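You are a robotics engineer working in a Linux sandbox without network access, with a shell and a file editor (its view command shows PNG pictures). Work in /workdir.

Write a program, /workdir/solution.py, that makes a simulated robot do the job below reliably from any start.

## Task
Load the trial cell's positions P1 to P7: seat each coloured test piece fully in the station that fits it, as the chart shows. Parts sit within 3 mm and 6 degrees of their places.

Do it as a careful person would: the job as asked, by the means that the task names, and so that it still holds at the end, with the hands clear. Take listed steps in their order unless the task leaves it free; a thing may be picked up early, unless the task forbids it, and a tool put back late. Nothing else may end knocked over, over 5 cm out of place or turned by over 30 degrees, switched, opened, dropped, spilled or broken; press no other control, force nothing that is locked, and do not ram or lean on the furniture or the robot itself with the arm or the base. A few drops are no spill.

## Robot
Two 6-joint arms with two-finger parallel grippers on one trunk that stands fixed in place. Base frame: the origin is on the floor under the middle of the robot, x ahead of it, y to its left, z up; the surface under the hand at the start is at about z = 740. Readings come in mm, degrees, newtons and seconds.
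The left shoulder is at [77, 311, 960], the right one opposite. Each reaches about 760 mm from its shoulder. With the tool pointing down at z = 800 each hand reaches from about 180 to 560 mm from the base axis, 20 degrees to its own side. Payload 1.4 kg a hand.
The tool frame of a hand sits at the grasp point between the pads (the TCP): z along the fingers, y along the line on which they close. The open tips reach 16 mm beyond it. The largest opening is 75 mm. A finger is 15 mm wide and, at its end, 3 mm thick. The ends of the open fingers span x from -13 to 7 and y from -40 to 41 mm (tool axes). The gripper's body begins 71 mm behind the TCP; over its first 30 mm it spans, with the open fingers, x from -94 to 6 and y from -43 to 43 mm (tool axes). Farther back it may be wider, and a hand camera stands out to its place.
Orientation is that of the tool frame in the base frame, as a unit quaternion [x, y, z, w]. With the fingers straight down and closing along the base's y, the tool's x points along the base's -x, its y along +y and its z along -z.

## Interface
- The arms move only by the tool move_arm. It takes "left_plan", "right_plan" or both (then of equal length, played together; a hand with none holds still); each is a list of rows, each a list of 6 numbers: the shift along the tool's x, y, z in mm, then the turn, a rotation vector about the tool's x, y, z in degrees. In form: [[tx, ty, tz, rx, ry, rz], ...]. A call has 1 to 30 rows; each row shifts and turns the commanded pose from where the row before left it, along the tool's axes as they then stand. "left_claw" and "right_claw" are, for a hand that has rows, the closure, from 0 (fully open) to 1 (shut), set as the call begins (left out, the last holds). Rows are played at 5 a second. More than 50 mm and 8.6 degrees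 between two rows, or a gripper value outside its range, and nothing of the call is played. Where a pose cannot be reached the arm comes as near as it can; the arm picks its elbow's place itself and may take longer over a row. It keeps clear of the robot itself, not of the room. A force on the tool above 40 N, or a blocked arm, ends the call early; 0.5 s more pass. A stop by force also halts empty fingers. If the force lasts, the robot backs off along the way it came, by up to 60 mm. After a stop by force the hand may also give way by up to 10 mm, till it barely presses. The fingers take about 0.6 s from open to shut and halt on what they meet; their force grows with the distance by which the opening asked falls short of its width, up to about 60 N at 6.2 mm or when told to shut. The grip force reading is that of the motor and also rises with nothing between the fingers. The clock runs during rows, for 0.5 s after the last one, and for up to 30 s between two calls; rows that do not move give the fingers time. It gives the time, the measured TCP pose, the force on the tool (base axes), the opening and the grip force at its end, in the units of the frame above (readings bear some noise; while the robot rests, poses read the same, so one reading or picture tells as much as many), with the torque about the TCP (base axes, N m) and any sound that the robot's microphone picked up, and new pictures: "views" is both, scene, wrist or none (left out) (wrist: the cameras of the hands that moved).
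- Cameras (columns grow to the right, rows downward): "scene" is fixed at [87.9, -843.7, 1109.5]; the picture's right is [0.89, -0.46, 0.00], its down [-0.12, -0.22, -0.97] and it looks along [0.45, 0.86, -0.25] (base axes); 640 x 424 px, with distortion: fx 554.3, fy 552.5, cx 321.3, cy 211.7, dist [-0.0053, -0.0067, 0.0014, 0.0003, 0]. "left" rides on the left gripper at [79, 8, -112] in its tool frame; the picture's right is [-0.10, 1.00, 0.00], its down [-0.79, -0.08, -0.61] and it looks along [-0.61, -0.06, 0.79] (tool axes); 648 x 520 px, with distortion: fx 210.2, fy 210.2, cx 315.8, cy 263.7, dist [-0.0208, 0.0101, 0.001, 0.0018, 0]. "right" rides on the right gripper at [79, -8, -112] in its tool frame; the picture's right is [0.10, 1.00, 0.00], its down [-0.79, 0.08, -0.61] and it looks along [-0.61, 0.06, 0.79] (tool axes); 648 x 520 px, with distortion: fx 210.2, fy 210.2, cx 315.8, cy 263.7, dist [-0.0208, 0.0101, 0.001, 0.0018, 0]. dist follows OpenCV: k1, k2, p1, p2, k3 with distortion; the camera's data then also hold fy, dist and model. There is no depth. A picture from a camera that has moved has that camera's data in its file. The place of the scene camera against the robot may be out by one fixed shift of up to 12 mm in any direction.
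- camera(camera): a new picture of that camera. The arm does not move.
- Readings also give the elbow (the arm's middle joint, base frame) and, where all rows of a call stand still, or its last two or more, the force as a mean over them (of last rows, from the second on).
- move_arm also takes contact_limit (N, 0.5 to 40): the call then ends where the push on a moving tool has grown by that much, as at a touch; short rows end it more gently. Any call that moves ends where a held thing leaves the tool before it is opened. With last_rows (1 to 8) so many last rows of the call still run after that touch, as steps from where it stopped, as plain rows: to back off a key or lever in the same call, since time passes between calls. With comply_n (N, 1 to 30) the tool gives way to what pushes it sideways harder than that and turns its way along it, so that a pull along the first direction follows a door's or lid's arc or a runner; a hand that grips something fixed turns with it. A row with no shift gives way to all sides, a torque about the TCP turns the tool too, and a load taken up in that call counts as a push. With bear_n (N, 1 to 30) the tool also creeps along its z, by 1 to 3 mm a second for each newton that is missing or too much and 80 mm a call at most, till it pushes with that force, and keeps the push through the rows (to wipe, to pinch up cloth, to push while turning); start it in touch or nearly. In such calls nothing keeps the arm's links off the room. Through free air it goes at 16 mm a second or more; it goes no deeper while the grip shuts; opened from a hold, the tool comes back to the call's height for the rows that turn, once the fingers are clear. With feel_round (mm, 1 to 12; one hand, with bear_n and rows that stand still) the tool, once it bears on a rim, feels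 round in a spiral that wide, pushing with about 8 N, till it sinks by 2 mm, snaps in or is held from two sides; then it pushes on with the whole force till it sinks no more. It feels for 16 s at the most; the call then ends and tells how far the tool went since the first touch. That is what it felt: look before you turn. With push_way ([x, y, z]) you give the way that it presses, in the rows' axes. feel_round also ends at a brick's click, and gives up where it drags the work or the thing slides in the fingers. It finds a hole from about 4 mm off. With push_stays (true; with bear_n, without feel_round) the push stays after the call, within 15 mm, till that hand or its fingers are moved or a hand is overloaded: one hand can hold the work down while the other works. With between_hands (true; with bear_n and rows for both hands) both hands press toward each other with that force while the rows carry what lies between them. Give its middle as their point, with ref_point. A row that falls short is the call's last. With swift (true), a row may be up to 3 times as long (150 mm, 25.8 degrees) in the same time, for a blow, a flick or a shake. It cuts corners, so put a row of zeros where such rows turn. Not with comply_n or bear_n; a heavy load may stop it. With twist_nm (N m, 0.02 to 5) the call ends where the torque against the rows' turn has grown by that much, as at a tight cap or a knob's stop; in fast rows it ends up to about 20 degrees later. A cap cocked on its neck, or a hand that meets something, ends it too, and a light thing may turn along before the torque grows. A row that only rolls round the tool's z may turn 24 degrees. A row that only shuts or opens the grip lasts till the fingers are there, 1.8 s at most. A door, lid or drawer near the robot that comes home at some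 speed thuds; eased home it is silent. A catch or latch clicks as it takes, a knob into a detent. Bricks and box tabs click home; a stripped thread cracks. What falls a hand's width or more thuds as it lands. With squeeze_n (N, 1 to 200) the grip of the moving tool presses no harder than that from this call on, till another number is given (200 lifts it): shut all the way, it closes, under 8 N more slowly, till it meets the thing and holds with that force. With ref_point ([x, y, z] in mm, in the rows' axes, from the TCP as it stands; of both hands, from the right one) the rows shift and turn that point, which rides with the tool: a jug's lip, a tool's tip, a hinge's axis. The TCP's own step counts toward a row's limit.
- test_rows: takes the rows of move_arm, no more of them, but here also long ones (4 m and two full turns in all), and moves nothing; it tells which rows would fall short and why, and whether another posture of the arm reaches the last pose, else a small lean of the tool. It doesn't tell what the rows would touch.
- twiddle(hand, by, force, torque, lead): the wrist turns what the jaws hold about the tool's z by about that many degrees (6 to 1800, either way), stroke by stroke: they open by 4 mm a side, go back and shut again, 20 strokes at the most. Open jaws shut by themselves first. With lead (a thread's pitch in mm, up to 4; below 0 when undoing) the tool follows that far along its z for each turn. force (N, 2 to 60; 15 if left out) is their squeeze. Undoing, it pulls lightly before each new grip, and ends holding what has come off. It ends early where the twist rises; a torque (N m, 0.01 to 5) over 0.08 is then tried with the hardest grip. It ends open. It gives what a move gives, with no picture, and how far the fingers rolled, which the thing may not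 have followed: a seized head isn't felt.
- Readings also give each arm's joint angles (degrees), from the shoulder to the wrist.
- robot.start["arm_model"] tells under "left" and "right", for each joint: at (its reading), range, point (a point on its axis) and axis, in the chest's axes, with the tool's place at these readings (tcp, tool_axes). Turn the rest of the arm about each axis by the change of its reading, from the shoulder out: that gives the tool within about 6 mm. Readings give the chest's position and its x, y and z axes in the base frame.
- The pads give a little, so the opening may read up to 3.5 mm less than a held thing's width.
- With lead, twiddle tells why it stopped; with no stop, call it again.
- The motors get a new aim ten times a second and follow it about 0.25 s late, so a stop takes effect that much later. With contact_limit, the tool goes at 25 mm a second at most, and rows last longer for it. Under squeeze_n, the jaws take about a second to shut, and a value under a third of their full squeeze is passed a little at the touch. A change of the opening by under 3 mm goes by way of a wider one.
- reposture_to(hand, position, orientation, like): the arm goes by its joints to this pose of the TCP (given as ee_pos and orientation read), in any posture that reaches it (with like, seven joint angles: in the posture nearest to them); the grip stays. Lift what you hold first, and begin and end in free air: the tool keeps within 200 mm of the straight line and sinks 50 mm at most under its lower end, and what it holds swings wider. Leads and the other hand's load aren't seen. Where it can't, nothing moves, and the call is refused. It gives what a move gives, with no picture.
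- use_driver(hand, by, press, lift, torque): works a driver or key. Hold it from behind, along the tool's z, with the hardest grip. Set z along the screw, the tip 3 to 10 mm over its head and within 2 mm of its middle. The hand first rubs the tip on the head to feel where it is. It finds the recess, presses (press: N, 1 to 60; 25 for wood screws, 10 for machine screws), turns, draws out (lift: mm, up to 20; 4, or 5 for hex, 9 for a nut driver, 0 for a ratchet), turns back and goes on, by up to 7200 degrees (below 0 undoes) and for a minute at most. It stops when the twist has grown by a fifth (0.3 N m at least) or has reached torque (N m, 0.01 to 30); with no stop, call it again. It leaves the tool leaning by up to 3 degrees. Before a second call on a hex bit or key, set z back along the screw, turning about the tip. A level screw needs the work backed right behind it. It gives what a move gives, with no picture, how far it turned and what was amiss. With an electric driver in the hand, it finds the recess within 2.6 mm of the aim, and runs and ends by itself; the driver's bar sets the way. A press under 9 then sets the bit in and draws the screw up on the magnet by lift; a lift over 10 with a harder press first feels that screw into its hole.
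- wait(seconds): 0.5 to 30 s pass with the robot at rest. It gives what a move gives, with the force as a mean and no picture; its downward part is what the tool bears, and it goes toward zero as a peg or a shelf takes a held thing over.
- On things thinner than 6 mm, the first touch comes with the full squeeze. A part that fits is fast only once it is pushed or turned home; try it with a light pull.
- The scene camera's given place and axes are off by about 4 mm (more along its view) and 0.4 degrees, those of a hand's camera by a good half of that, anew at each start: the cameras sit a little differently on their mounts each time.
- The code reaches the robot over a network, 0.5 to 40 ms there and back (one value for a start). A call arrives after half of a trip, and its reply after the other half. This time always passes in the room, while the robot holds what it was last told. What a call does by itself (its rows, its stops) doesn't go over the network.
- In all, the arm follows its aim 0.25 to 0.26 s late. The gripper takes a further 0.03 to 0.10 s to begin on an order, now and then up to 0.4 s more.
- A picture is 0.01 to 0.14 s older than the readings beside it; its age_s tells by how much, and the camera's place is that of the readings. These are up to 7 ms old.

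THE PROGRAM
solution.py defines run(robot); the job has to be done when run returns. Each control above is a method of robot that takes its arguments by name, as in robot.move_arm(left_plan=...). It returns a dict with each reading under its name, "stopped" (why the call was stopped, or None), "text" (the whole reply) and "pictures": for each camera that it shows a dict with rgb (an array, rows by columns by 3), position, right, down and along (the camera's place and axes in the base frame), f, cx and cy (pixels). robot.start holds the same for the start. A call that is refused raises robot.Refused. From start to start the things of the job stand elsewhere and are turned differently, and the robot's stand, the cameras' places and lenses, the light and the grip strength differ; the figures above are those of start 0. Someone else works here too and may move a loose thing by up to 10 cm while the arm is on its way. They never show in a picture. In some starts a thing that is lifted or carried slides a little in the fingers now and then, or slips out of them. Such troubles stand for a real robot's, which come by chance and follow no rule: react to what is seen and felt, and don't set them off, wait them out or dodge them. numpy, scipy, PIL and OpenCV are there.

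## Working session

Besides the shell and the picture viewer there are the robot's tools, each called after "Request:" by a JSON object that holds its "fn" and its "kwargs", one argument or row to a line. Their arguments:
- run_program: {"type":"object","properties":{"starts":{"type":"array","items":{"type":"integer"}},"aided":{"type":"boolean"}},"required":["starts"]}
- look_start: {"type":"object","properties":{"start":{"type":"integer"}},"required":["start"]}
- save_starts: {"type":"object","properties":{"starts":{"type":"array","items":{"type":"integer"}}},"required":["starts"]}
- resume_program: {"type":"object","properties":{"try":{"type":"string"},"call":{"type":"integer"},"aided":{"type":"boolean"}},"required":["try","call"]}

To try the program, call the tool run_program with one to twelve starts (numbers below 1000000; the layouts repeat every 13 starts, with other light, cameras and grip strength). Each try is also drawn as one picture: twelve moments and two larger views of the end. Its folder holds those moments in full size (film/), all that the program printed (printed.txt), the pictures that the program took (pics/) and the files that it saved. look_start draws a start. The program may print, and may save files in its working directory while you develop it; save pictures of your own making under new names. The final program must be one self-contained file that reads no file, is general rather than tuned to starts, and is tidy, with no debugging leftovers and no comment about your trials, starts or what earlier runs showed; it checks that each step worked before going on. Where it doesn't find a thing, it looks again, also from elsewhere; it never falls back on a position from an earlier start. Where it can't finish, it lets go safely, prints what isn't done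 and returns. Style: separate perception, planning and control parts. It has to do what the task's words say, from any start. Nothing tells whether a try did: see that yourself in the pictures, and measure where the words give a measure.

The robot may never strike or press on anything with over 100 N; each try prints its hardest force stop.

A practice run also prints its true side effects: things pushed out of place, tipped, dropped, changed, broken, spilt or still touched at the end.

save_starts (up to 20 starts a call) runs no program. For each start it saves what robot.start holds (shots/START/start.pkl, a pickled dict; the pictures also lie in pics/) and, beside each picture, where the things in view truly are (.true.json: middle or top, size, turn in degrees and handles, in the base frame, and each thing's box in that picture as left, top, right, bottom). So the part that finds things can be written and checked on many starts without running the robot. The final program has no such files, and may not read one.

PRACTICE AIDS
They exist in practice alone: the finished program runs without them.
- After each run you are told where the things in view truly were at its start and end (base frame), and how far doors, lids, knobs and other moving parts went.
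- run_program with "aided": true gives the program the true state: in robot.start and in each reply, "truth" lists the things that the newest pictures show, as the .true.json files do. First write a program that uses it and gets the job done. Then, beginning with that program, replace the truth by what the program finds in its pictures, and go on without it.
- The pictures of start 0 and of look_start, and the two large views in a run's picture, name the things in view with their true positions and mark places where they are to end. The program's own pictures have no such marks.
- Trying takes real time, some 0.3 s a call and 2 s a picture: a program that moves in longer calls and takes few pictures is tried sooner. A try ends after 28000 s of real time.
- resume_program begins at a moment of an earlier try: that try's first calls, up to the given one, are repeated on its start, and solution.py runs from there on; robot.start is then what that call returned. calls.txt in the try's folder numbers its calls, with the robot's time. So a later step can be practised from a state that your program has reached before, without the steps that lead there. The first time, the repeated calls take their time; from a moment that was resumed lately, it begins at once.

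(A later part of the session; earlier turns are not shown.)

```bash
cd /workdir; mkdir -p src; cat > dev/kin.py <<'E'
import numpy as np
from scipy.spatial.transform import Rotation as Ro
SIDE={'left':1,'right':-1}
LIM=np.array([[-148,173],[-88,118],[2,175],[-88,88],[2,178],[-118,118]],float)
def rot(v): return Ro.from_rotvec(np.radians(v)).as_matrix()
def T(R=np.eye(3),p=(0,0,0)):
    M=np.eye(4);M[:3,:3]=R;M[:3,3]=p;return M
def inv(M): return T(M[:3,:3].T,-M[:3,:3].T@M[:3,3])
def rv(R): return np.degrees(Ro.from_matrix(R).as_rotvec())
def fk(hand,q):
    s=SIDE[hand]
    P=np.array([[60,300*s,0],[80,300*s,960],[80,300*s,1224],[325,300*s,1284],[399,300*s,1323.5],[434.3,300*s,1284]],float)
    A=np.array([[0,0,-s],[0,1,0],[0,1,0],[0,1,0],[0,0,s],[-s,0,0]],float)
    d=np.array(q)-[0,0,90,0,90,0]
    M=np.eye(4)
    for p,a,x in zip(P,A,d):
        r=rot(a*x);M=M@T(r,p-r@p)
    return M@T(np.array([[0,0,1],[0,1,0],[-1,0,0.]]),[565.3,300*s,1240])
def ik(hand,M):
    s=SIDE[hand];R=M[:3,:3]
    W=M[:3,3]-R@[44,0,166.3]-[60,300*s,960]
    az=np.arctan2(W[1],W[0]);c,sn=np.cos(az),np.sin(az)
    Rl=np.array([[c,sn,0],[-sn,c,0],[0,0,1]])@R
    z=Rl[:,2];pitch=np.arctan2(-z[2],z[0]);yaw=np.arcsin(z[1])
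    R5=rot([0,np.degrees(pitch),0])@rot([0,0,np.degrees(yaw)])
    x=R5.T@Rl[:,0]
    roll=np.arctan2(x[1],-x[2])
    r=np.hypot(W[0],W[1])-20-74*np.cos(pitch);h=W[2]+74*np.sin(pitch)
    L1,L2=264,np.hypot(245,60);b=np.arctan2(60,245)
    D=np.hypot(r,h);ce=(D*D-L1*L1-L2*L2)/(2*L1*L2)
    if abs(ce)>1: return None
    e=np.arccos(ce)
    q2=np.arctan2(r,h)-np.arctan2(L2*np.sin(e),L1+L2*ce)
    q3=e+b
    q4=pitch-(q2+q3-np.pi/2)
    return np.degrees([-s*az,q2,q3,q4,np.pi/2+s*yaw,-s*roll])
def pose(r,h): return T(Ro.from_quat(r[h+'_orientation']).as_matrix(),r[h+'_ee_pos'])
def joints(r,h): return np.delete(r[h+'_joint angles'],2)
def tool(p,az,tilt,roll=0,side=0):
    return T(rot([0,0,az])@rot([0,-tilt,0])@rot([side,0,0])@np.diag([-1.,1,-1])@rot([0,0,roll]),p)
if __name__=='__main__':
    import pickle
    np.set_printoptions(precision=2,suppress=True)
    for s in (0,3,4):
        d=pickle.load(open(f'shots/{s}/start.pkl','rb'))
        for h in SIDE:
            M=pose(d,h);q=joints(d,h);E=inv(M)@fk(h,q);print(E[:3,3],rv(E[:3,:3]),ik(h,M)-q)
    for h in SIDE:
      q=np.array([20,30,70,40,60,50.]);print(ik(h,fk(h,q)))
    for tilt in range(0,91,10):
        for z in (770,850):
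            xs=[x for x in range(100,900,5) if (q:=ik('left',tool([x,300,z],0,tilt))) is not None and (q>LIM[:,0]).all() and (q<LIM[:,1]).all() and q[2]>22]
            print(tilt,z,xs[0]-60,xs[-1]-60,end=' | ')
        print()
E
python3 dev/kin.py
cat > solution.py <<'E'
import sys,os,pickle,time
sys.path.insert(0,'/workdir/dev')
import numpy as np
from kin import *
np.set_printoptions(precision=1,suppress=True,linewidth=150)
def rows_between(h,A,B,mm=40,deg=7):
    qa,qb=ik(h,A),ik(h,B)
    for n in range(1,200):
        Ms=[A]+[fk(h,qa+(qb-qa)*k/n) for k in range(1,n)]+[B]
        rows=[np.r_[(D:=inv(a)@b)[:3,3],rv(D[:3,:3])] for a,b in zip(Ms,Ms[1:])]
        if all(np.linalg.norm(r[:3])<mm and np.linalg.norm(r[3:])<deg for r in rows): return [r.tolist() for r in rows]
def run(robot):
    print(os.getcwd(),[a for a in dir(robot) if a[0]!='_'])
    r=robot.start
    print(r.get('truth'))
    log=[]
    cmd={h:pose(r,h) for h in SIDE}
    def go(h,B,views='wrist'):
        nonlocal r
        q=ik(h,B)
        if q is None or (q<LIM[:,0]).any() or (q>LIM[:,1]).any(): print('skip',h,B[:3,3],q); return
        rows=rows_between(h,cmd[h],B)
        while rows:
            r=robot.move_arm(**{h+'_plan':rows[:30]},views=views if len(rows)<=30 else 'none');rows=rows[30:]
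        cmd[h]=B
        M=pose(r,h)
        print(len(log),h,r['t'],r['stopped'],'err',M[:3,3]-B[:3,3],rv(M[:3,:3]@B[:3,:3].T),'dq',joints(r,h)-q,'F',r[h+'_wrist_force'])
        log.append((h,B,r))
    for h in('left','right'):
        s=SIDE[h];home=cmd[h]
        for x,y,z,tilt,roll in [(560,200,1000,20,0),(560,100,980,25,0),(620,50,960,40,0),(560,150,900,20,0),(560,50,900,25,0),(560,-50,900,35,0),(640,120,920,35,0),(640,0,930,50,0),(640,-100,930,60,0),(520,100,900,10,60),(520,100,900,10,-60)]:
            az=np.degrees(np.arctan2(s*y-300*s,x-60))
            go(h,tool([x,s*y,z],az,tilt,roll))
        go(h,home,'both')
    print(r['text'])
    pickle.dump(log,open('log.pkl','wb'))
E
```

```text
[0.36 0.15 0.36] [0.03 0.03 0.  ] [ 0.07  0.02 -0.11  0.05  0.01  0.07]
[-0.17  0.04 -0.21] [ 0.01 -0.01  0.02] [ 0.   -0.04  0.1  -0.05 -0.01 -0.01]
[-0.09  0.13 -0.26] [ 0.01 -0.12  0.03] [ 0.    0.09 -0.02  0.04 -0.04  0.03]
[-0.08 -0.15 -0.12] [ 0.05 -0.06 -0.  ] [ 0.01  0.03 -0.    0.04 -0.02  0.01]
[-0.21  0.15 -0.04] [0.   0.01 0.06] [ 0.02 -0.05  0.06 -0.02  0.    0.08]
[ 0.13 -0.12 -0.19] [ 0.02  0.01 -0.03] [ 0.02  0.    0.04 -0.02 -0.02  0.05]
[20. 30. 70. 40. 60. 50.]
[20. 30. 70. 40. 60. 50.]
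0 770 45 485 | 0 850 40 470 | 
10 770 85 530 | 10 850 40 515 | 
20 770 130 570 | 20 850 40 555 | 
30 770 180 615 | 30 850 65 600 | 
40 770 225 655 | 40 850 115 645 | 
50 770 265 690 | 50 850 210 680 | 
60 770 305 720 | 60 850 280 715 | 
70 770 405 740 | 70 850 315 745 | 
80 770 495 750 | 80 850 415 760 | 
90 770 575 750 | 90 850 525 770 | 
```

Request:
{"fn": "run_program", "kwargs": {
  "starts": [10],
  "aided": true
}}

```text
start 10: the program ran to its end; ended at 38 s after 16 calls; force stops 0; side effects: none; picture: runs/003_start10/film.png
truly, at the start (base frame, mm): round slug middle [541.0, 295.0, 767.0], turned -56.0 degrees; square block middle [613.0, -246.0, 767.0], turned -100.0 degrees; hollow bush middle [517.0, -279.0, 762.0], turned 48.0 degrees; hexagon plug middle [538.0, 359.0, 768.0], turned -118.0 degrees; short shaft middle [588.0, 446.0, 755.0], turned -121.0 degrees; flat key middle [405.0, 362.0, 764.0], turned -93.0 degrees; two-hole link middle [458.0, -385.0, 751.0], turned 71.0 degrees
truly, at the end (base frame, mm): round slug middle [541.0, 295.0, 767.0], turned -56.0 degrees; square block middle [613.0, -246.0, 767.0], turned -100.0 degrees; hollow bush middle [517.0, -279.0, 762.0], turned 48.0 degrees; hexagon plug middle [538.0, 359.0, 768.0], turned -118.0 degrees; short shaft middle [588.0, 446.0, 755.0], turned -121.0 degrees; flat key middle [405.0, 362.0, 764.0], turned -93.0 degrees; two-hole link middle [458.0, -385.0, 751.0], turned 71.0 degrees
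1 None err [-8.5  3.8  6. ] [ 0.6  1.  -0.6] dq [ 0.1 -3.5  5.  -0.5 -0.4 -0.4] F [-8.7, 5.5, -1.2]
skip left [640. 120. 920.] None
3 left 7.4 None err [ -3.8   2.  -21.9] [ 1.4  2.3 -0.4] dq [-0.   1.9 -0.1  1.1 -0.3 -0.4] F [7.7, -3.6, -1.1]
4 left 8.5 None err [-5.5  3.2  0.8] [ 1.1  1.2 -0.4] dq [ 0.  -1.7  2.2  1.  -0.2 -0.3] F [-6.6, 3.9, -0.7]
5 left 11.3 None err [  3.3  -8.9 -15.3] [-1.3  0.3  1.3] dq [ 0.3  2.2 -0.8 -1.8 -1.   1.8] F [8.7, -5.9, 0.2]
6 left 15.4 None err [ -3.1  -0.9 -15.9] [ 1.1  1.2 -2.5] dq [ 0.4  1.7  0.2 -0.5  0.4 -2.2] F [2.4, -0.9, -1.0]
7 left 19.0 None err [ 5.6  0.9 -1. ] [ 0.8 -0.5  1.8] dq [ 0.5  0.5 -0.4 -1.   0.5  2.3] F [4.1, 2.4, 1.6]
skip right [ 560. -200. 1000.] None
skip right [ 560. -100.  980.] None
skip right [620. -50. 960.] None
8 right 22.6 None err [-7.6 -0.8  5.6] [-0.3  0.7  1. ] dq [ 0.2 -1.4  1.1  1.  -0.2 -0.9] F [-10.3, -2.6, -2.5]
9 right 23.7 None err [-5.8 -1.   7.2] [-0.1  0.4  0.8] dq [ 0.1 -1.4  0.9  1.  -0.4 -0.6] F [-9.7, -4.2, -2.2]
10 right 24.9 None err [-4.   0.   9.2] [-0.1  0.2  0.8] dq [ 0.1 -0.1 -2.2  2.4 -0.4 -0.5] F [-4.4, -4.0, 0.0]
skip right [ 640. -120.  920.] None
11 right 26.1 None err [ -6.6  -1.8 -25.1] [-1.5  3.4  0.4] dq [-0.   2.4 -0.9  2.3 -0.5 -0.2] F [4.9, 2.7, -0.4]
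12 right 27.3 None err [-3.4  0.1  6.9] [-0.1  0.5  0.5] dq [ 0.   0.4 -2.8  2.9 -0.5  0. ] F [-5.3, -3.2, -0.8]
13 right 30.4 None err [  3.9   2.8 -12.5] [-0.5 -0.4  2.1] dq [ 0.4  1.7 -0.5 -1.5  0.4 -1.8] F [10.1, 3.9, 1.6]
14 right 34.7 None err [ -1.5  -0.8 -12.1] [ 0.4  1.5 -1.9] dq [-0.3  1.4 -0.3  0.  -0.8  1.7] F [2.7, 1.8, -0.1]
15 right 38.2 None err [ 7.4 -3.6 -0.6] [-0.5 -0.1  1.6] dq [ 0.5  1.3 -1.4 -0.3  0.3 -1.1] F [3.6, -1.4, 1.8]
t: 38.2
left_ee_pos: [263.1, 469.4, 1001.1]
left_orientation: [-0.009, 1.0, 0.004, -0.001]
left_wrist_force: [3.0, 1.8, 0.2]
left_moment: [0.06, 0.01, 0.04]
left_gripper_width: 75.1
left_grasp_force: 0.0
left_joint angles: [-34.3, 6.0, 0.0, 93.4, 80.4, 90.4, -33.3]
left_elbow: [98.3, 330.9, 1226.0]
right_ee_pos: [276.0, -462.4, 1001.8]
right_orientation: [-0.007, 1.0, -0.008, -0.003]
right_wrist_force: [3.6, -1.4, 1.8]
right_moment: [-0.02, -0.09, 0.05]
right_gripper_width: 74.9
right_grasp_force: 0.0
right_joint angles: [-31.4, 7.4, 0.0, 91.8, 80.6, 90.9, -32.2]
right_elbow: [105.9, -325.7, 1221.6]
right joints allow a turn about the tool's z of: [160.0, -90.0]
chest position: [-0.2, 0.1, 960.1]
chest axes: [[1.0, 0.0, 0.0], [0.0, 1.0, 0.0], [0.0, 0.0, 1.0]]
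```

```bash
cd /workdir; ls runs/003_start10 runs/003_start10/pics | head -70 | tr '\n' ' '; head -8 runs/003_start10/printed.txt | cut -c1-1500; cat runs/003_start10/calls.txt | cut -c1-200 | head -5; ls
```

```text
runs/003_start10: calls.txt film film.png log.pkl pics printed.txt solution.py  runs/003_start10/pics: 000_left.json 000_left.png 000_right.json 000_right.png 000_scene.json 000_scene.png 001_left.json 001_left.png 002_left.json 002_left.png 003_left.json 003_left.png 005_left.json 005_left.png 006_left.json 006_left.png 007_left.json 007_left.png 009_left.json 009_left.png 010_left.json 010_left.png 010_scene.json 010_scene.png 011_right.json 011_right.png 012_right.json 012_right.png 013_right.json 013_right.png 015_right.json 015_right.png 016_right.json 016_right.png 017_right.json 017_right.png 019_right.json 019_right.png 020_right.json 020_right.png 020_scene.json 020_scene.png /workdir/runs/003_start10 ['Refused', 'start']
[{'name': 'round slug', 'centre': [541.0, 295.0, 767.0], 'size': [34.0, 34.0, 54.0], 'yaw': -56.0, 'tilt': 0, 'foot_top_z': [740.0, 794.0]}, {'name': 'square block', 'centre': [613.0, -246.0, 767.0], 'size': [28.0, 28.0, 54.0], 'yaw': -100.0, 'tilt': 0, 'foot_top_z': [740.0, 794.0]}, {'name': 'hollow bush', 'centre': [517.0, -279.0, 762.0], 'size': [34.0, 34.0, 44.0], 'yaw': 48.0, 'tilt': 0, 'foot_top_z': [740.0, 784.0]}, {'name': 'hexagon plug', 'centre': [538.0, 359.0, 768.0], 'size': [30.0, 26.0, 56.0], 'yaw': -118.0, 'tilt': 0, 'foot_top_z': [740.0, 796.0]}, {'name': 'short shaft', 'centre': [588.0, 446.0, 755.0], 'size': [72.0, 30.0, 30.0], 'yaw': -121.0, 'tilt': 0, 'foot_top_z': [740.0, 770.0]}, {'name': 'flat key', 'centre': [405.0, 362.0, 764.0], 'size': [44.0, 16.0, 48.0], 'yaw': -93.0, 'tilt': 0, 'foot_top_z': [740.0, 788.0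]}, {'name': 'two-hole link', 'centre': [458.0, -385.0, 751.0], 'size': [64.0, 24.0, 22.0], 'yaw': 71.0, 'tilt': 0, 'foot_top_z': [740.0, 762.0]}]
skip left [ 560.  200. 1000.] None
skip left [560. 100. 980.] None
skip left [620.  50. 960.] None
0 left 3.6 None err [-5.6 -0.2  6.3] [-0.1  0.7 -0.9] dq [ 0.1 -0.9  0.1  1.4 -0.5 -0.7] F [-6.2, 2.2, -2.1]
1 left 4.9 None err [ 1.  -2.4  9.6] [-0.7 -0.9 -0.7] dq [ 0.  -0.8 -0.4  0.1 -0.4 -0.5] F [2.1, -1.0, 2.4]
2 left 6.1 None err [-8.5  3.8  6. ] [ 0.6  1.  -0.6] dq [ 0.1 -3.5  5.  -0.5 -0.4 -0.4] F [-8.7, 5.5, -1.2]
1 3.6 s move_arm
2 4.9 s move_arm
3 6.1 s move_arm
4 7.4 s move_arm
5 8.5 s move_arm
dev
pics
runs
shots
solution.py
src
start0
v
```

View /workdir/runs/003_start10/film.png

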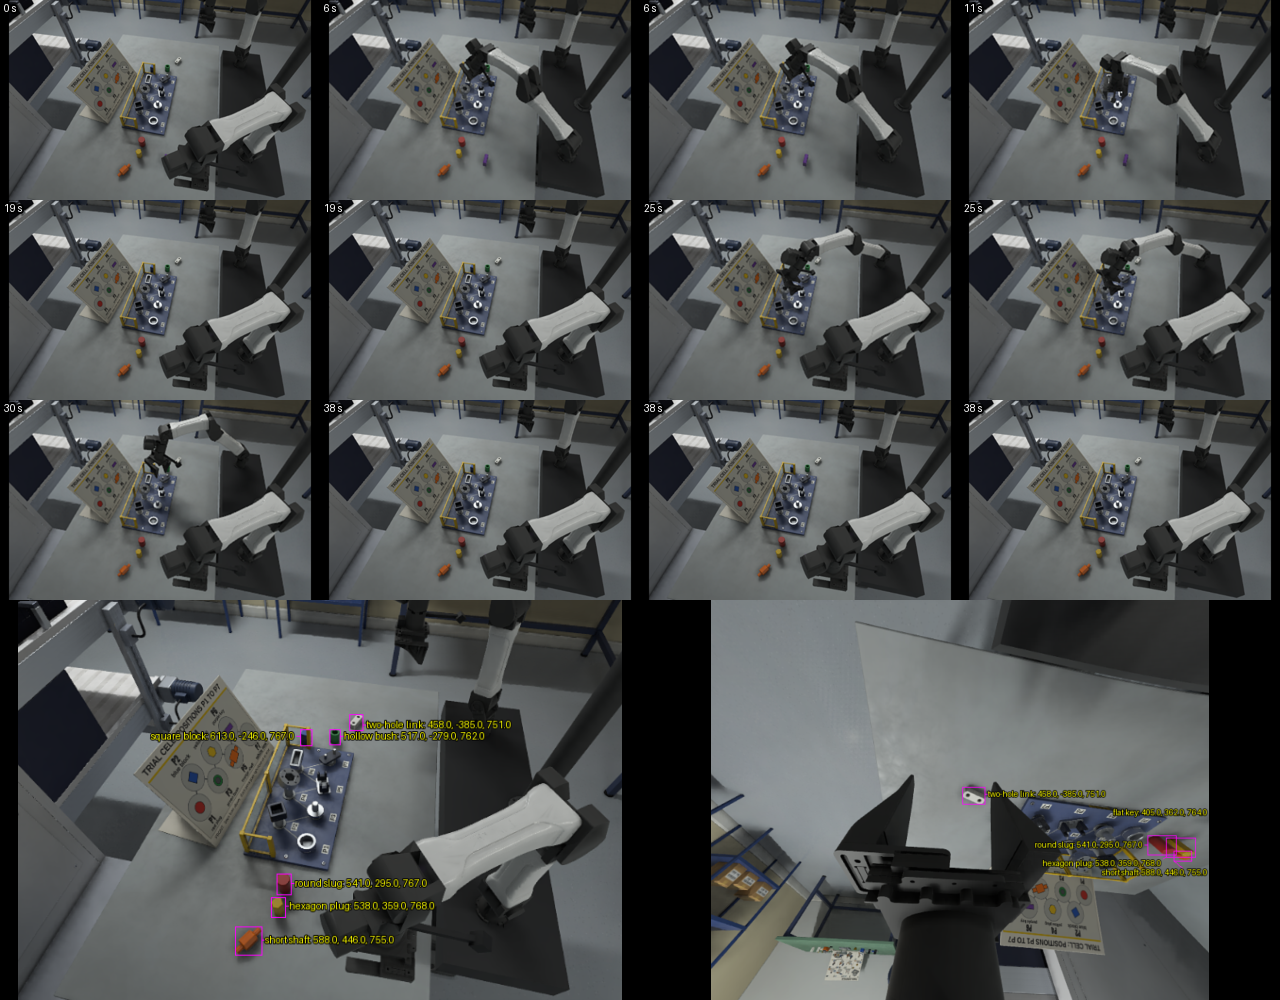

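```bash
cd /workdir; cat > dev/grid.py <<'E'
import sys,cv2,numpy as np
# grid out cols crop(x0,y0,x1,y1|-) scale files...
out,cols,crop,s=sys.argv[1:5];cols=int(cols);s=float(s)
ims=[]
for f in sys.argv[5:]:
    im=cv2.imread(f)
    if crop!='-':
        x0,y0,x1,y1=map(int,crop.split(','));im=im[y0:y1,x0:x1]
    im=cv2.resize(im,None,fx=s,fy=s,interpolation=cv2.INTER_CUBIC if s>1 else cv2.INTER_AREA)
    cv2.putText(im,f.split('/')[-1][:-4],(3,14),0,.5,(0,0,255),1);ims.append(im)
H=max(i.shape[0] for i in ims);W=max(i.shape[1] for i in ims)
ims=[cv2.copyMakeBorder(i,0,H-i.shape[0],0,W-i.shape[1],0) for i in ims]
while len(ims)%cols: ims.append(ims[0]*0)
cv2.imwrite(out,np.vstack([np.hstack(ims[k:k+cols]) for k in range(0,len(ims),cols)]))
E
P=runs/003_start10/pics; python3 dev/grid.py v/g.png 2 - 1 $P/001_left.png $P/003_left.png $P/007_left.png $P/012_right.png
```

```text
(no output)
```

View /workdir/v/g.png

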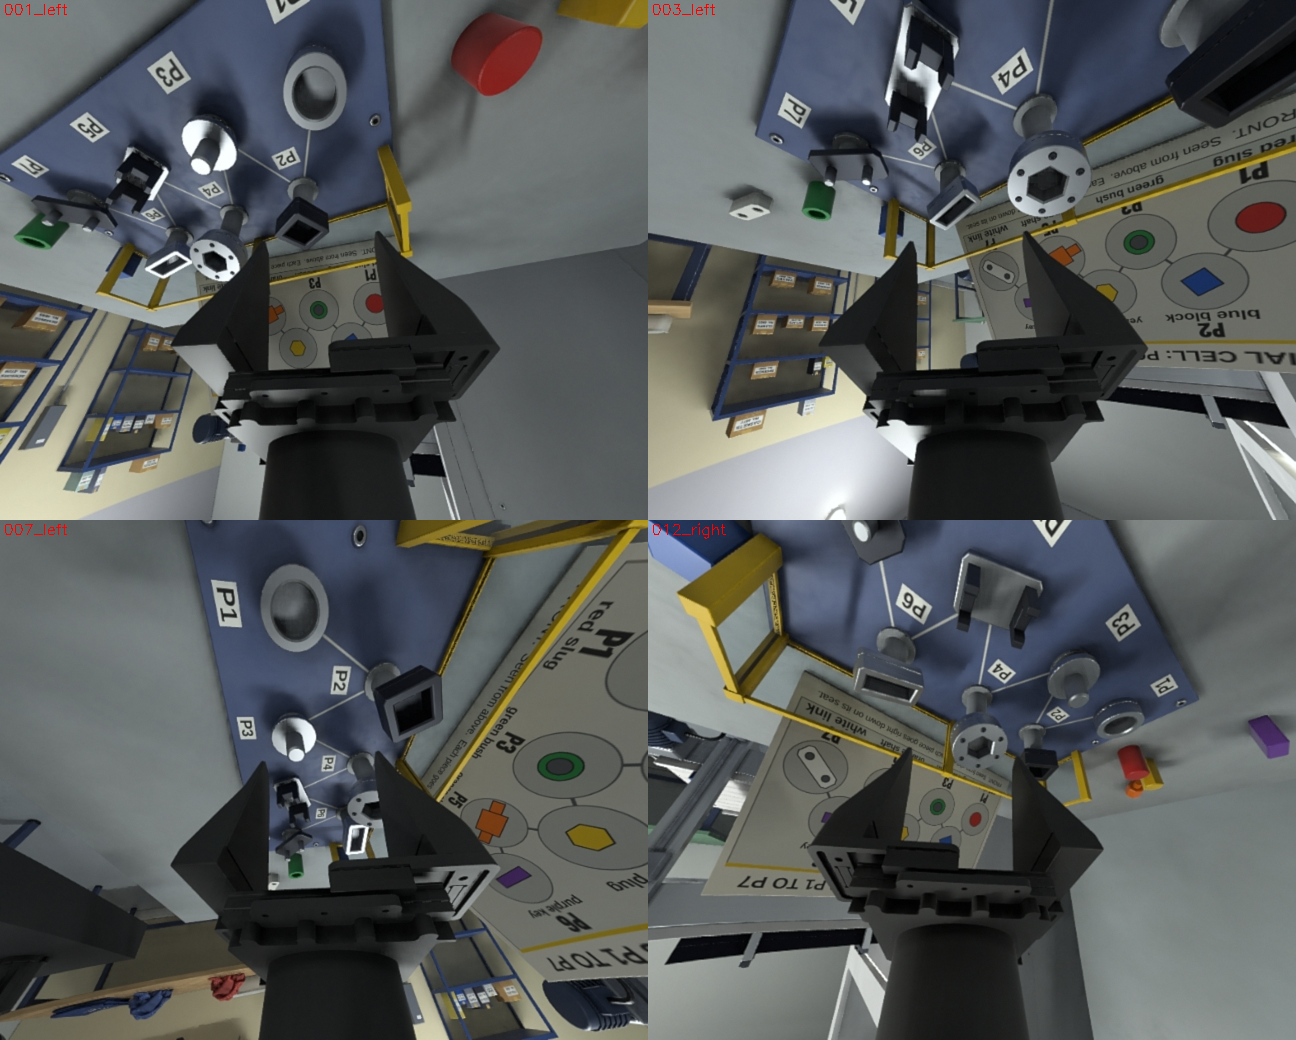

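```bash
cd /workdir; cat > dev/explore.py <<'E'
import sys,os,pickle,time
sys.path.insert(0,'/workdir/dev')
import numpy as np
from kin import *
np.set_printoptions(precision=1,suppress=True,linewidth=150)
def rows_between(h,A,B,mm=40,deg=7):
    qa,qb=ik(h,A),ik(h,B)
    for n in range(1,200):
        Ms=[A]+[fk(h,qa+(qb-qa)*k/n) for k in range(1,n)]+[B]
        rows=[np.r_[(D:=inv(a)@b)[:3,3],rv(D[:3,:3])] for a,b in zip(Ms,Ms[1:])]
        if all(np.linalg.norm(r[:3])<mm and np.linalg.norm(r[3:])<deg for r in rows): return [r.tolist() for r in rows]
def ok(h,B):
    q=ik(h,B)
    return not(q is None or (q<LIM[:,0]+3).any() or (q>LIM[:,1]-3).any() or q[2]<28)
def run(robot):
    r=robot.start
    log=[]
    cmd={h:pose(r,h) for h in SIDE}
    def go(h,B,views='wrist'):
        nonlocal r
        q=ik(h,B)
        rows=rows_between(h,cmd[h],B)+[[0]*6]*2
        while rows:
            r=robot.move_arm(**{h+'_plan':rows[:30]},views=views if len(rows)<=30 else 'none');rows=rows[30:]
        cmd[h]=B
        if r['stopped']: print('STOP',r['stopped'])
        log.append((h,B,r))
    rng=np.random.default_rng(1)
    for h in('left','right'):
        s=SIDE[h];home=cmd[h];L=[]
        while len(L)<28:
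            x,y,z=rng.uniform(470,640),rng.uniform(-200,200),rng.uniform(895,960)
            az=np.degrees(np.arctan2(y-300*s,x-60))
            B=tool([x,y,z],az,rng.uniform(-10,35),rng.uniform(-100,100),rng.uniform(-25,25))
            if not ok(h,B): continue
            cam=B@[79,0,-112,1]
            if cam[2]<950 or cam[0]>640 or cam[0]<400 or abs(cam[1])>230: continue
            back=B@[-94,0,-71,1]
            if back[2]<900 or back[0]>690: continue
            L.append(B)
        while L:
            q=ik(h,cmd[h]);k=int(np.argmin([np.abs(ik(h,B)-q).sum() for B in L]))
            go(h,L.pop(k))
        go(h,home,'both')
    pickle.dump((robot.start,log),open('log.pkl','wb'))
E
cp dev/explore.py solution.py
```

```text
(no output)
```

Request:
{"fn": "run_program", "kwargs": {
  "starts": [10]
}}

```text
start 10: the program ran to its end; ended at 128 s after 59 calls; force stops 0; side effects: none; picture: runs/004_start10/film.png
truly, at the start (base frame, mm): round slug middle [541.0, 295.0, 767.0], turned -56.0 degrees; square block middle [613.0, -246.0, 767.0], turned -100.0 degrees; hollow bush middle [517.0, -279.0, 762.0], turned 48.0 degrees; hexagon plug middle [538.0, 359.0, 768.0], turned -118.0 degrees; short shaft middle [588.0, 446.0, 755.0], turned -121.0 degrees; flat key middle [405.0, 362.0, 764.0], turned -93.0 degrees; two-hole link middle [458.0, -385.0, 751.0], turned 71.0 degrees
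truly, at the end (base frame, mm): round slug middle [541.0, 295.0, 767.0], turned -56.0 degrees; square block middle [613.0, -246.0, 767.0], turned -100.0 degrees; hollow bush middle [517.0, -279.0, 762.0], turned 48.0 degrees; hexagon plug middle [538.0, 359.0, 768.0], turned -118.0 degrees; short shaft middle [588.0, 446.0, 755.0], turned -121.0 degrees; flat key middle [405.0, 362.0, 764.0], turned -93.0 degrees; two-hole link middle [458.0, -385.0, 751.0], turned 71.0 degrees
```

```bash
cd /workdir; ls runs
```

```text
002_start1
003_start10
004_start10
```

```bash
cd /workdir; mkdir -p v/e; python3 -c "
import pickle,cv2,numpy as np
st,log=pickle.load(open('runs/004_start10/log.pkl','rb'))
for i,(h,B,r) in enumerate(log): cv2.imwrite(f'v/e/{i}.png',r['pictures'][h]['rgb'][...,::-1])
"; python3 dev/grid.py v/g.png 6 0,0,648,330 0.4 $(for i in $(seq 0 56); do echo v/e/$i.png; done)
```

```text
(no output)
```

View /workdir/v/g.png

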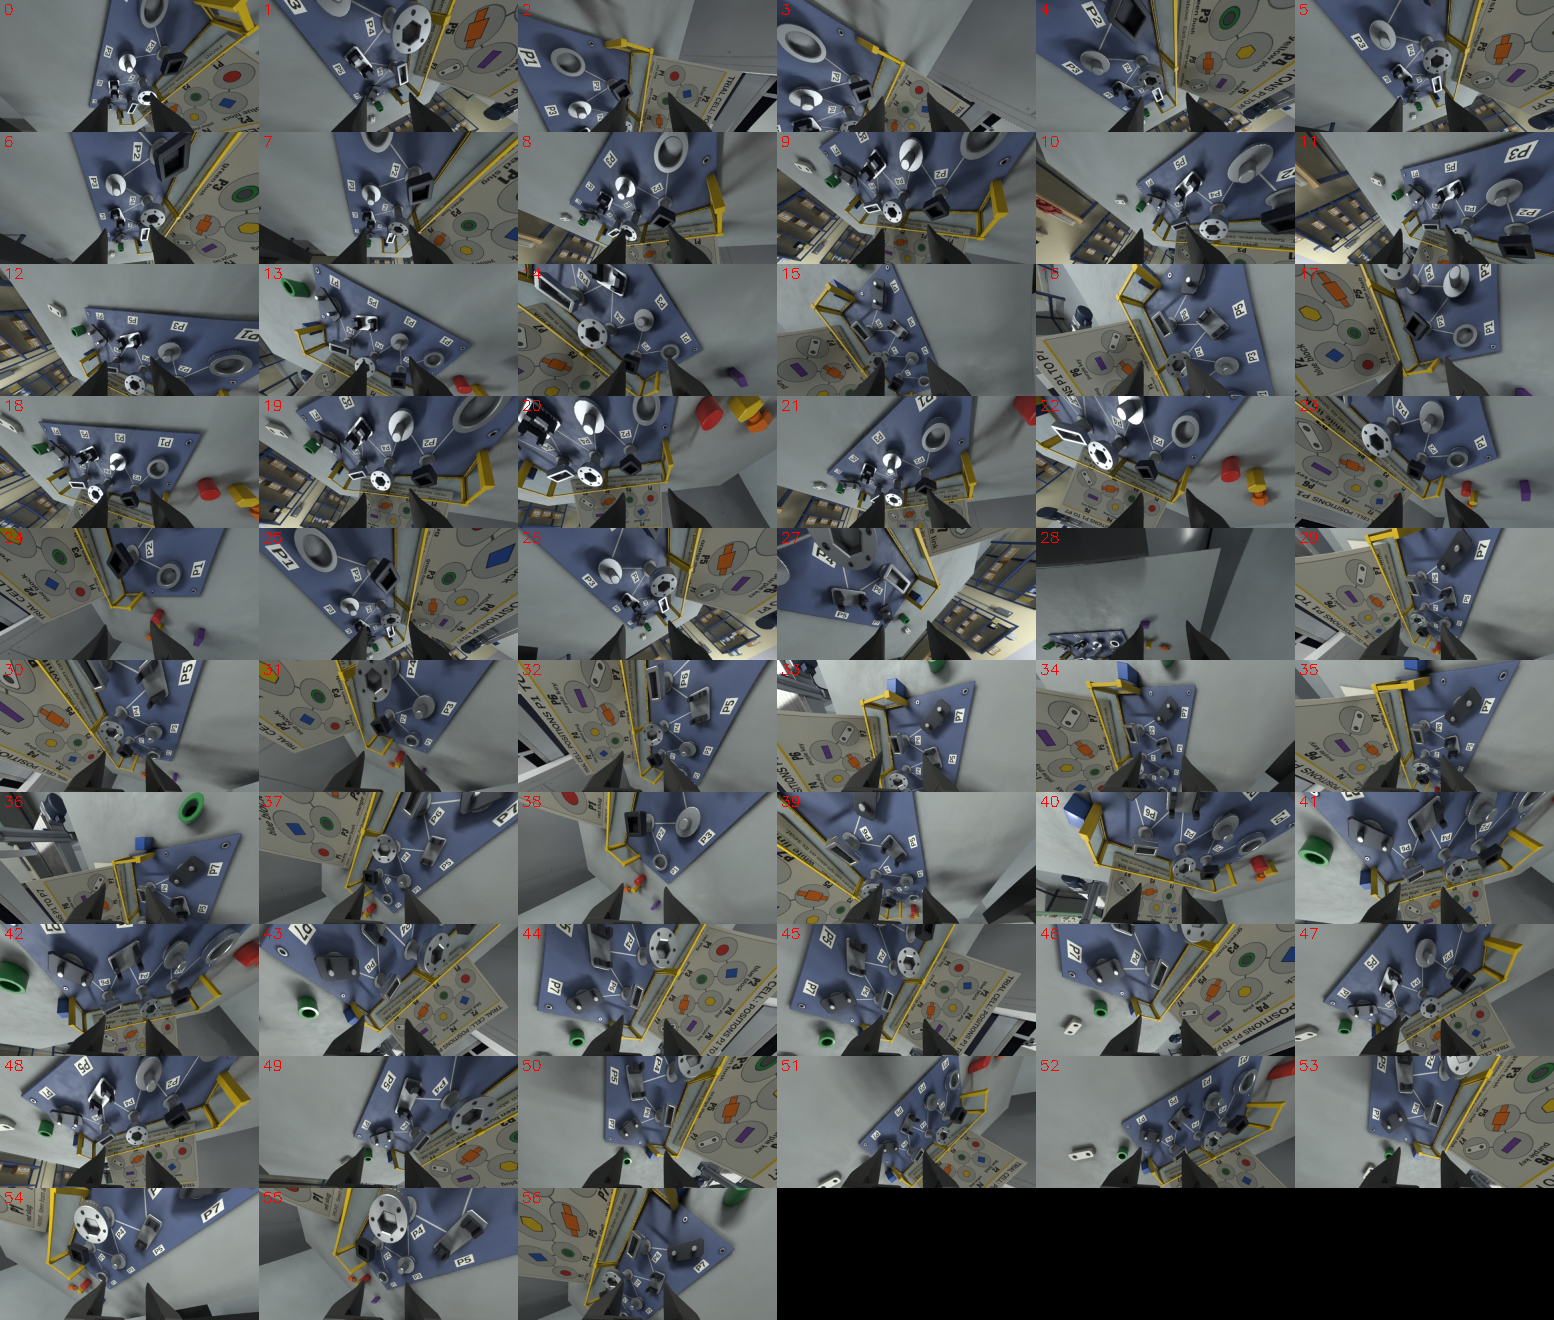

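```bash
cd /workdir; cat > dev/cam.py <<'E'
import numpy as np,cv2,pickle
from kin import *
class Cam:
    def __init__(s,p):
        s.rgb=p['rgb'];s.f=np.array([p['f'],p.get('fy',p['f'])]);s.c=np.array([p['cx'],p['cy']]);s.dist=np.array(p.get('dist',[0]*5),float)
        R=np.array([p['right'],p['down'],p['along']]).T;u,_,v=np.linalg.svd(R)
        s.read=T(u@v,p['position']);s.pose=s.read.copy()
    def proj_local(s,X):
        z=np.maximum(X[...,2],1e-3);x,y=X[...,0]/z,X[...,1]/z;r2=np.minimum(x*x+y*y,9);k1,k2,p1,p2,k3=s.dist
        g=1+r2*(k1+r2*(k2+r2*k3))
        return np.stack([x*g+2*p1*x*y+p2*(r2+2*x*x),y*g+p1*(r2+2*y*y)+2*p2*x*y],-1)*s.f+s.c
    def proj(s,X,pose=None):
        P=s.pose if pose is None else pose
        return s.proj_local((X-P[:3,3])@P[:3,:3])
    def rays(s,uv):
        K=np.array([[s.f[0],0,s.c[0]],[0,s.f[1],s.c[1]],[0,0,1]])
        n=cv2.undistortPoints(np.array(uv,float).reshape(-1,1,2),K,s.dist).reshape(-1,2)
        return np.c_[n,np.ones(len(n))]@s.pose[:3,:3].T
    def onz(s,uv,z):
        d=s.rays(uv);return s.pose[:3,3]+d*((z-s.pose[2,3])/d[:,2:])
def rect(c,x0,x1,y0,y1,z,k):
    # image: right=-y, up=+x
    Y,X=np.meshgrid(y1-(np.arange(int((y1-y0)*k))+.5)/k,x1-(np.arange(int((x1-x0)*k))+.5)/k)
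    uv=c.proj(np.stack([X,Y,X*0+z],-1)).astype(np.float32)
    return cv2.remap(c.rgb,uv[...,0],uv[...,1],cv2.INTER_CUBIC)
E
cd dev; python3 -c "
from cam import *
st,log=pickle.load(open('../runs/004_start10/log.pkl','rb'))
ims=[rect(Cam(log[i][2]['pictures'][log[i][0]]),400,720,-270,270,750,1.4) for i in (18,13,48,34)]
cv2.imwrite('../v/g.png',np.vstack([np.hstack(ims[:2]),np.hstack(ims[2:])])[...,::-1])
"
```

```text
(no output)
```

View /workdir/v/g.png

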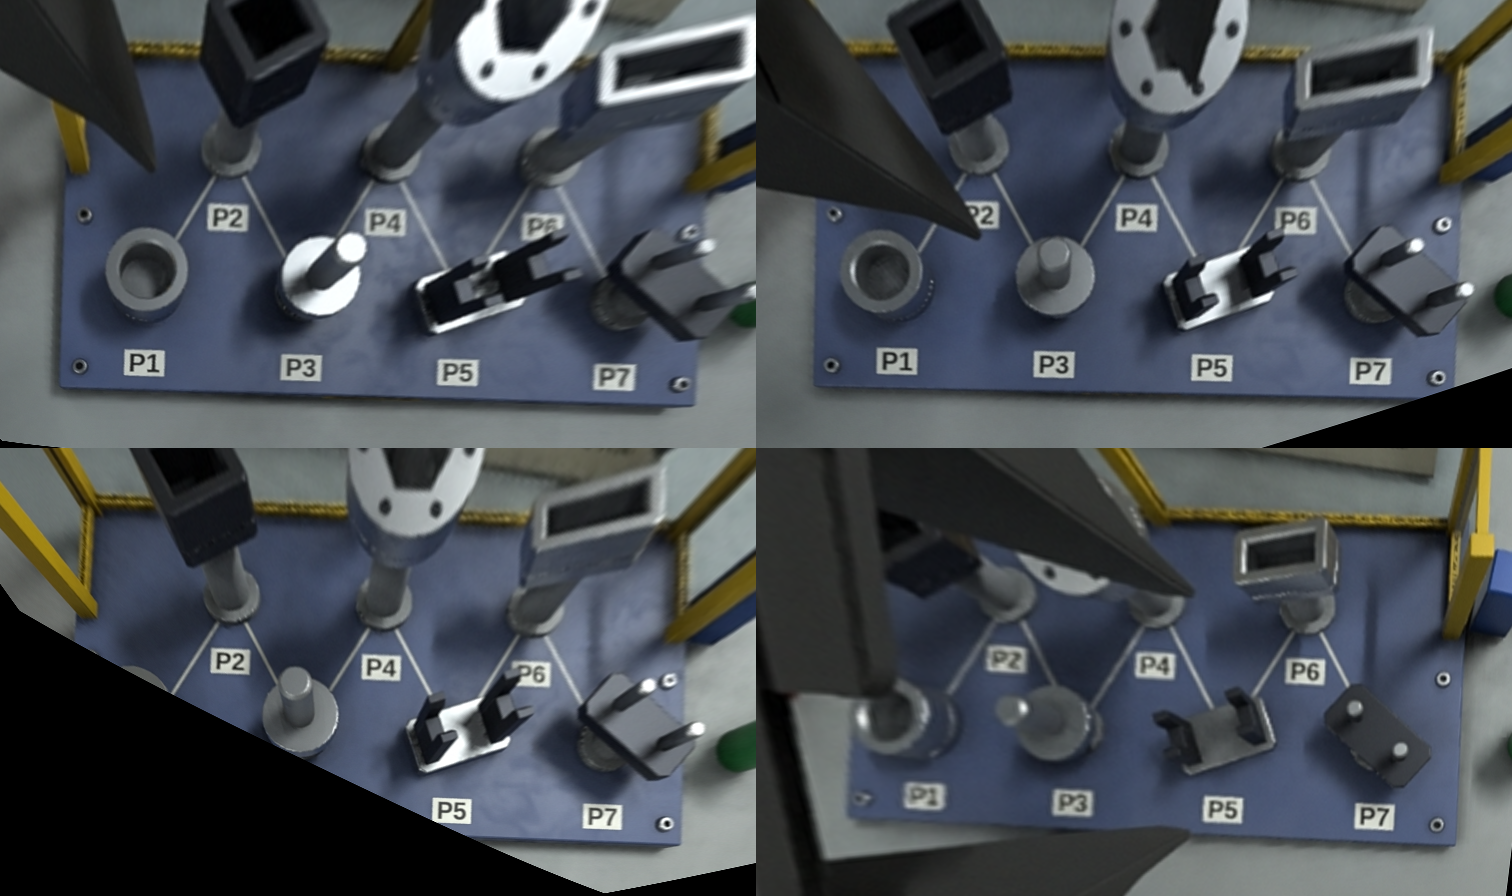

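```bash
cd /workdir/dev; cat > look.py <<'E'
from cam import *
def virt(c,target,span,n=380,up=(0,0,1),pose=None):
    P=c.pose if pose is None else pose
    o=P[:3,3];z=np.array(target,float)-o;d=np.linalg.norm(z);z/=d
    x=np.cross(z,up);x/=np.linalg.norm(x);y=np.cross(z,x)
    g=((np.arange(n)+.5)/n-.5)*span
    U,V=np.meshgrid(g,g)
    uv=c.proj(o+z*d+U[...,None]*x+V[...,None]*y,P).astype(np.float32)
    im=cv2.remap(c.rgb,uv[...,0],uv[...,1],cv2.INTER_CUBIC)
    def pr(X):
        X=X-o;w=X@z;return np.stack([X@x/w*d,X@y/w*d],-1)/span*n+n/2-.5
    return im,pr
def gamma(im,g=.6): return (255*(im/255.)**g).astype(np.uint8)
def sheet(ims,cols,out='../v/g.png'):
    ims=list(ims)
    while len(ims)%cols: ims.append(ims[0]*0)
    cv2.imwrite(out,np.vstack([np.hstack(ims[k:k+cols]) for k in range(0,len(ims),cols)])[...,::-1])
if __name__=='__main__':
    st,log=pickle.load(open('../runs/004_start10/log.pkl','rb'))
    S={1:(510,165,770),2:(610,108,810),3:(508,55,785),4:(607,-3,825),5:(505,-57,780),6:(604,-115,800),7:(502,-168,790)}
    L=[(1,25),(1,8),(2,6),(2,38),(3,10),(3,19),(4,55),(4,1),(5,55),(5,54),(5,14),(5,30),(6,27),(6,32),(7,42),(7,43)]
    ims=[]
    for s,i in L:
        im=gamma(virt(Cam(log[i][2]['pictures'][log[i][0]]),S[s],110)[0]);cv2.putText(im,f'P{s} {i}',(3,15),0,.5,(255,0,0));ims.append(im)
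    sheet(ims,4)
E
python3 look.py
```

```text
(no output)
```

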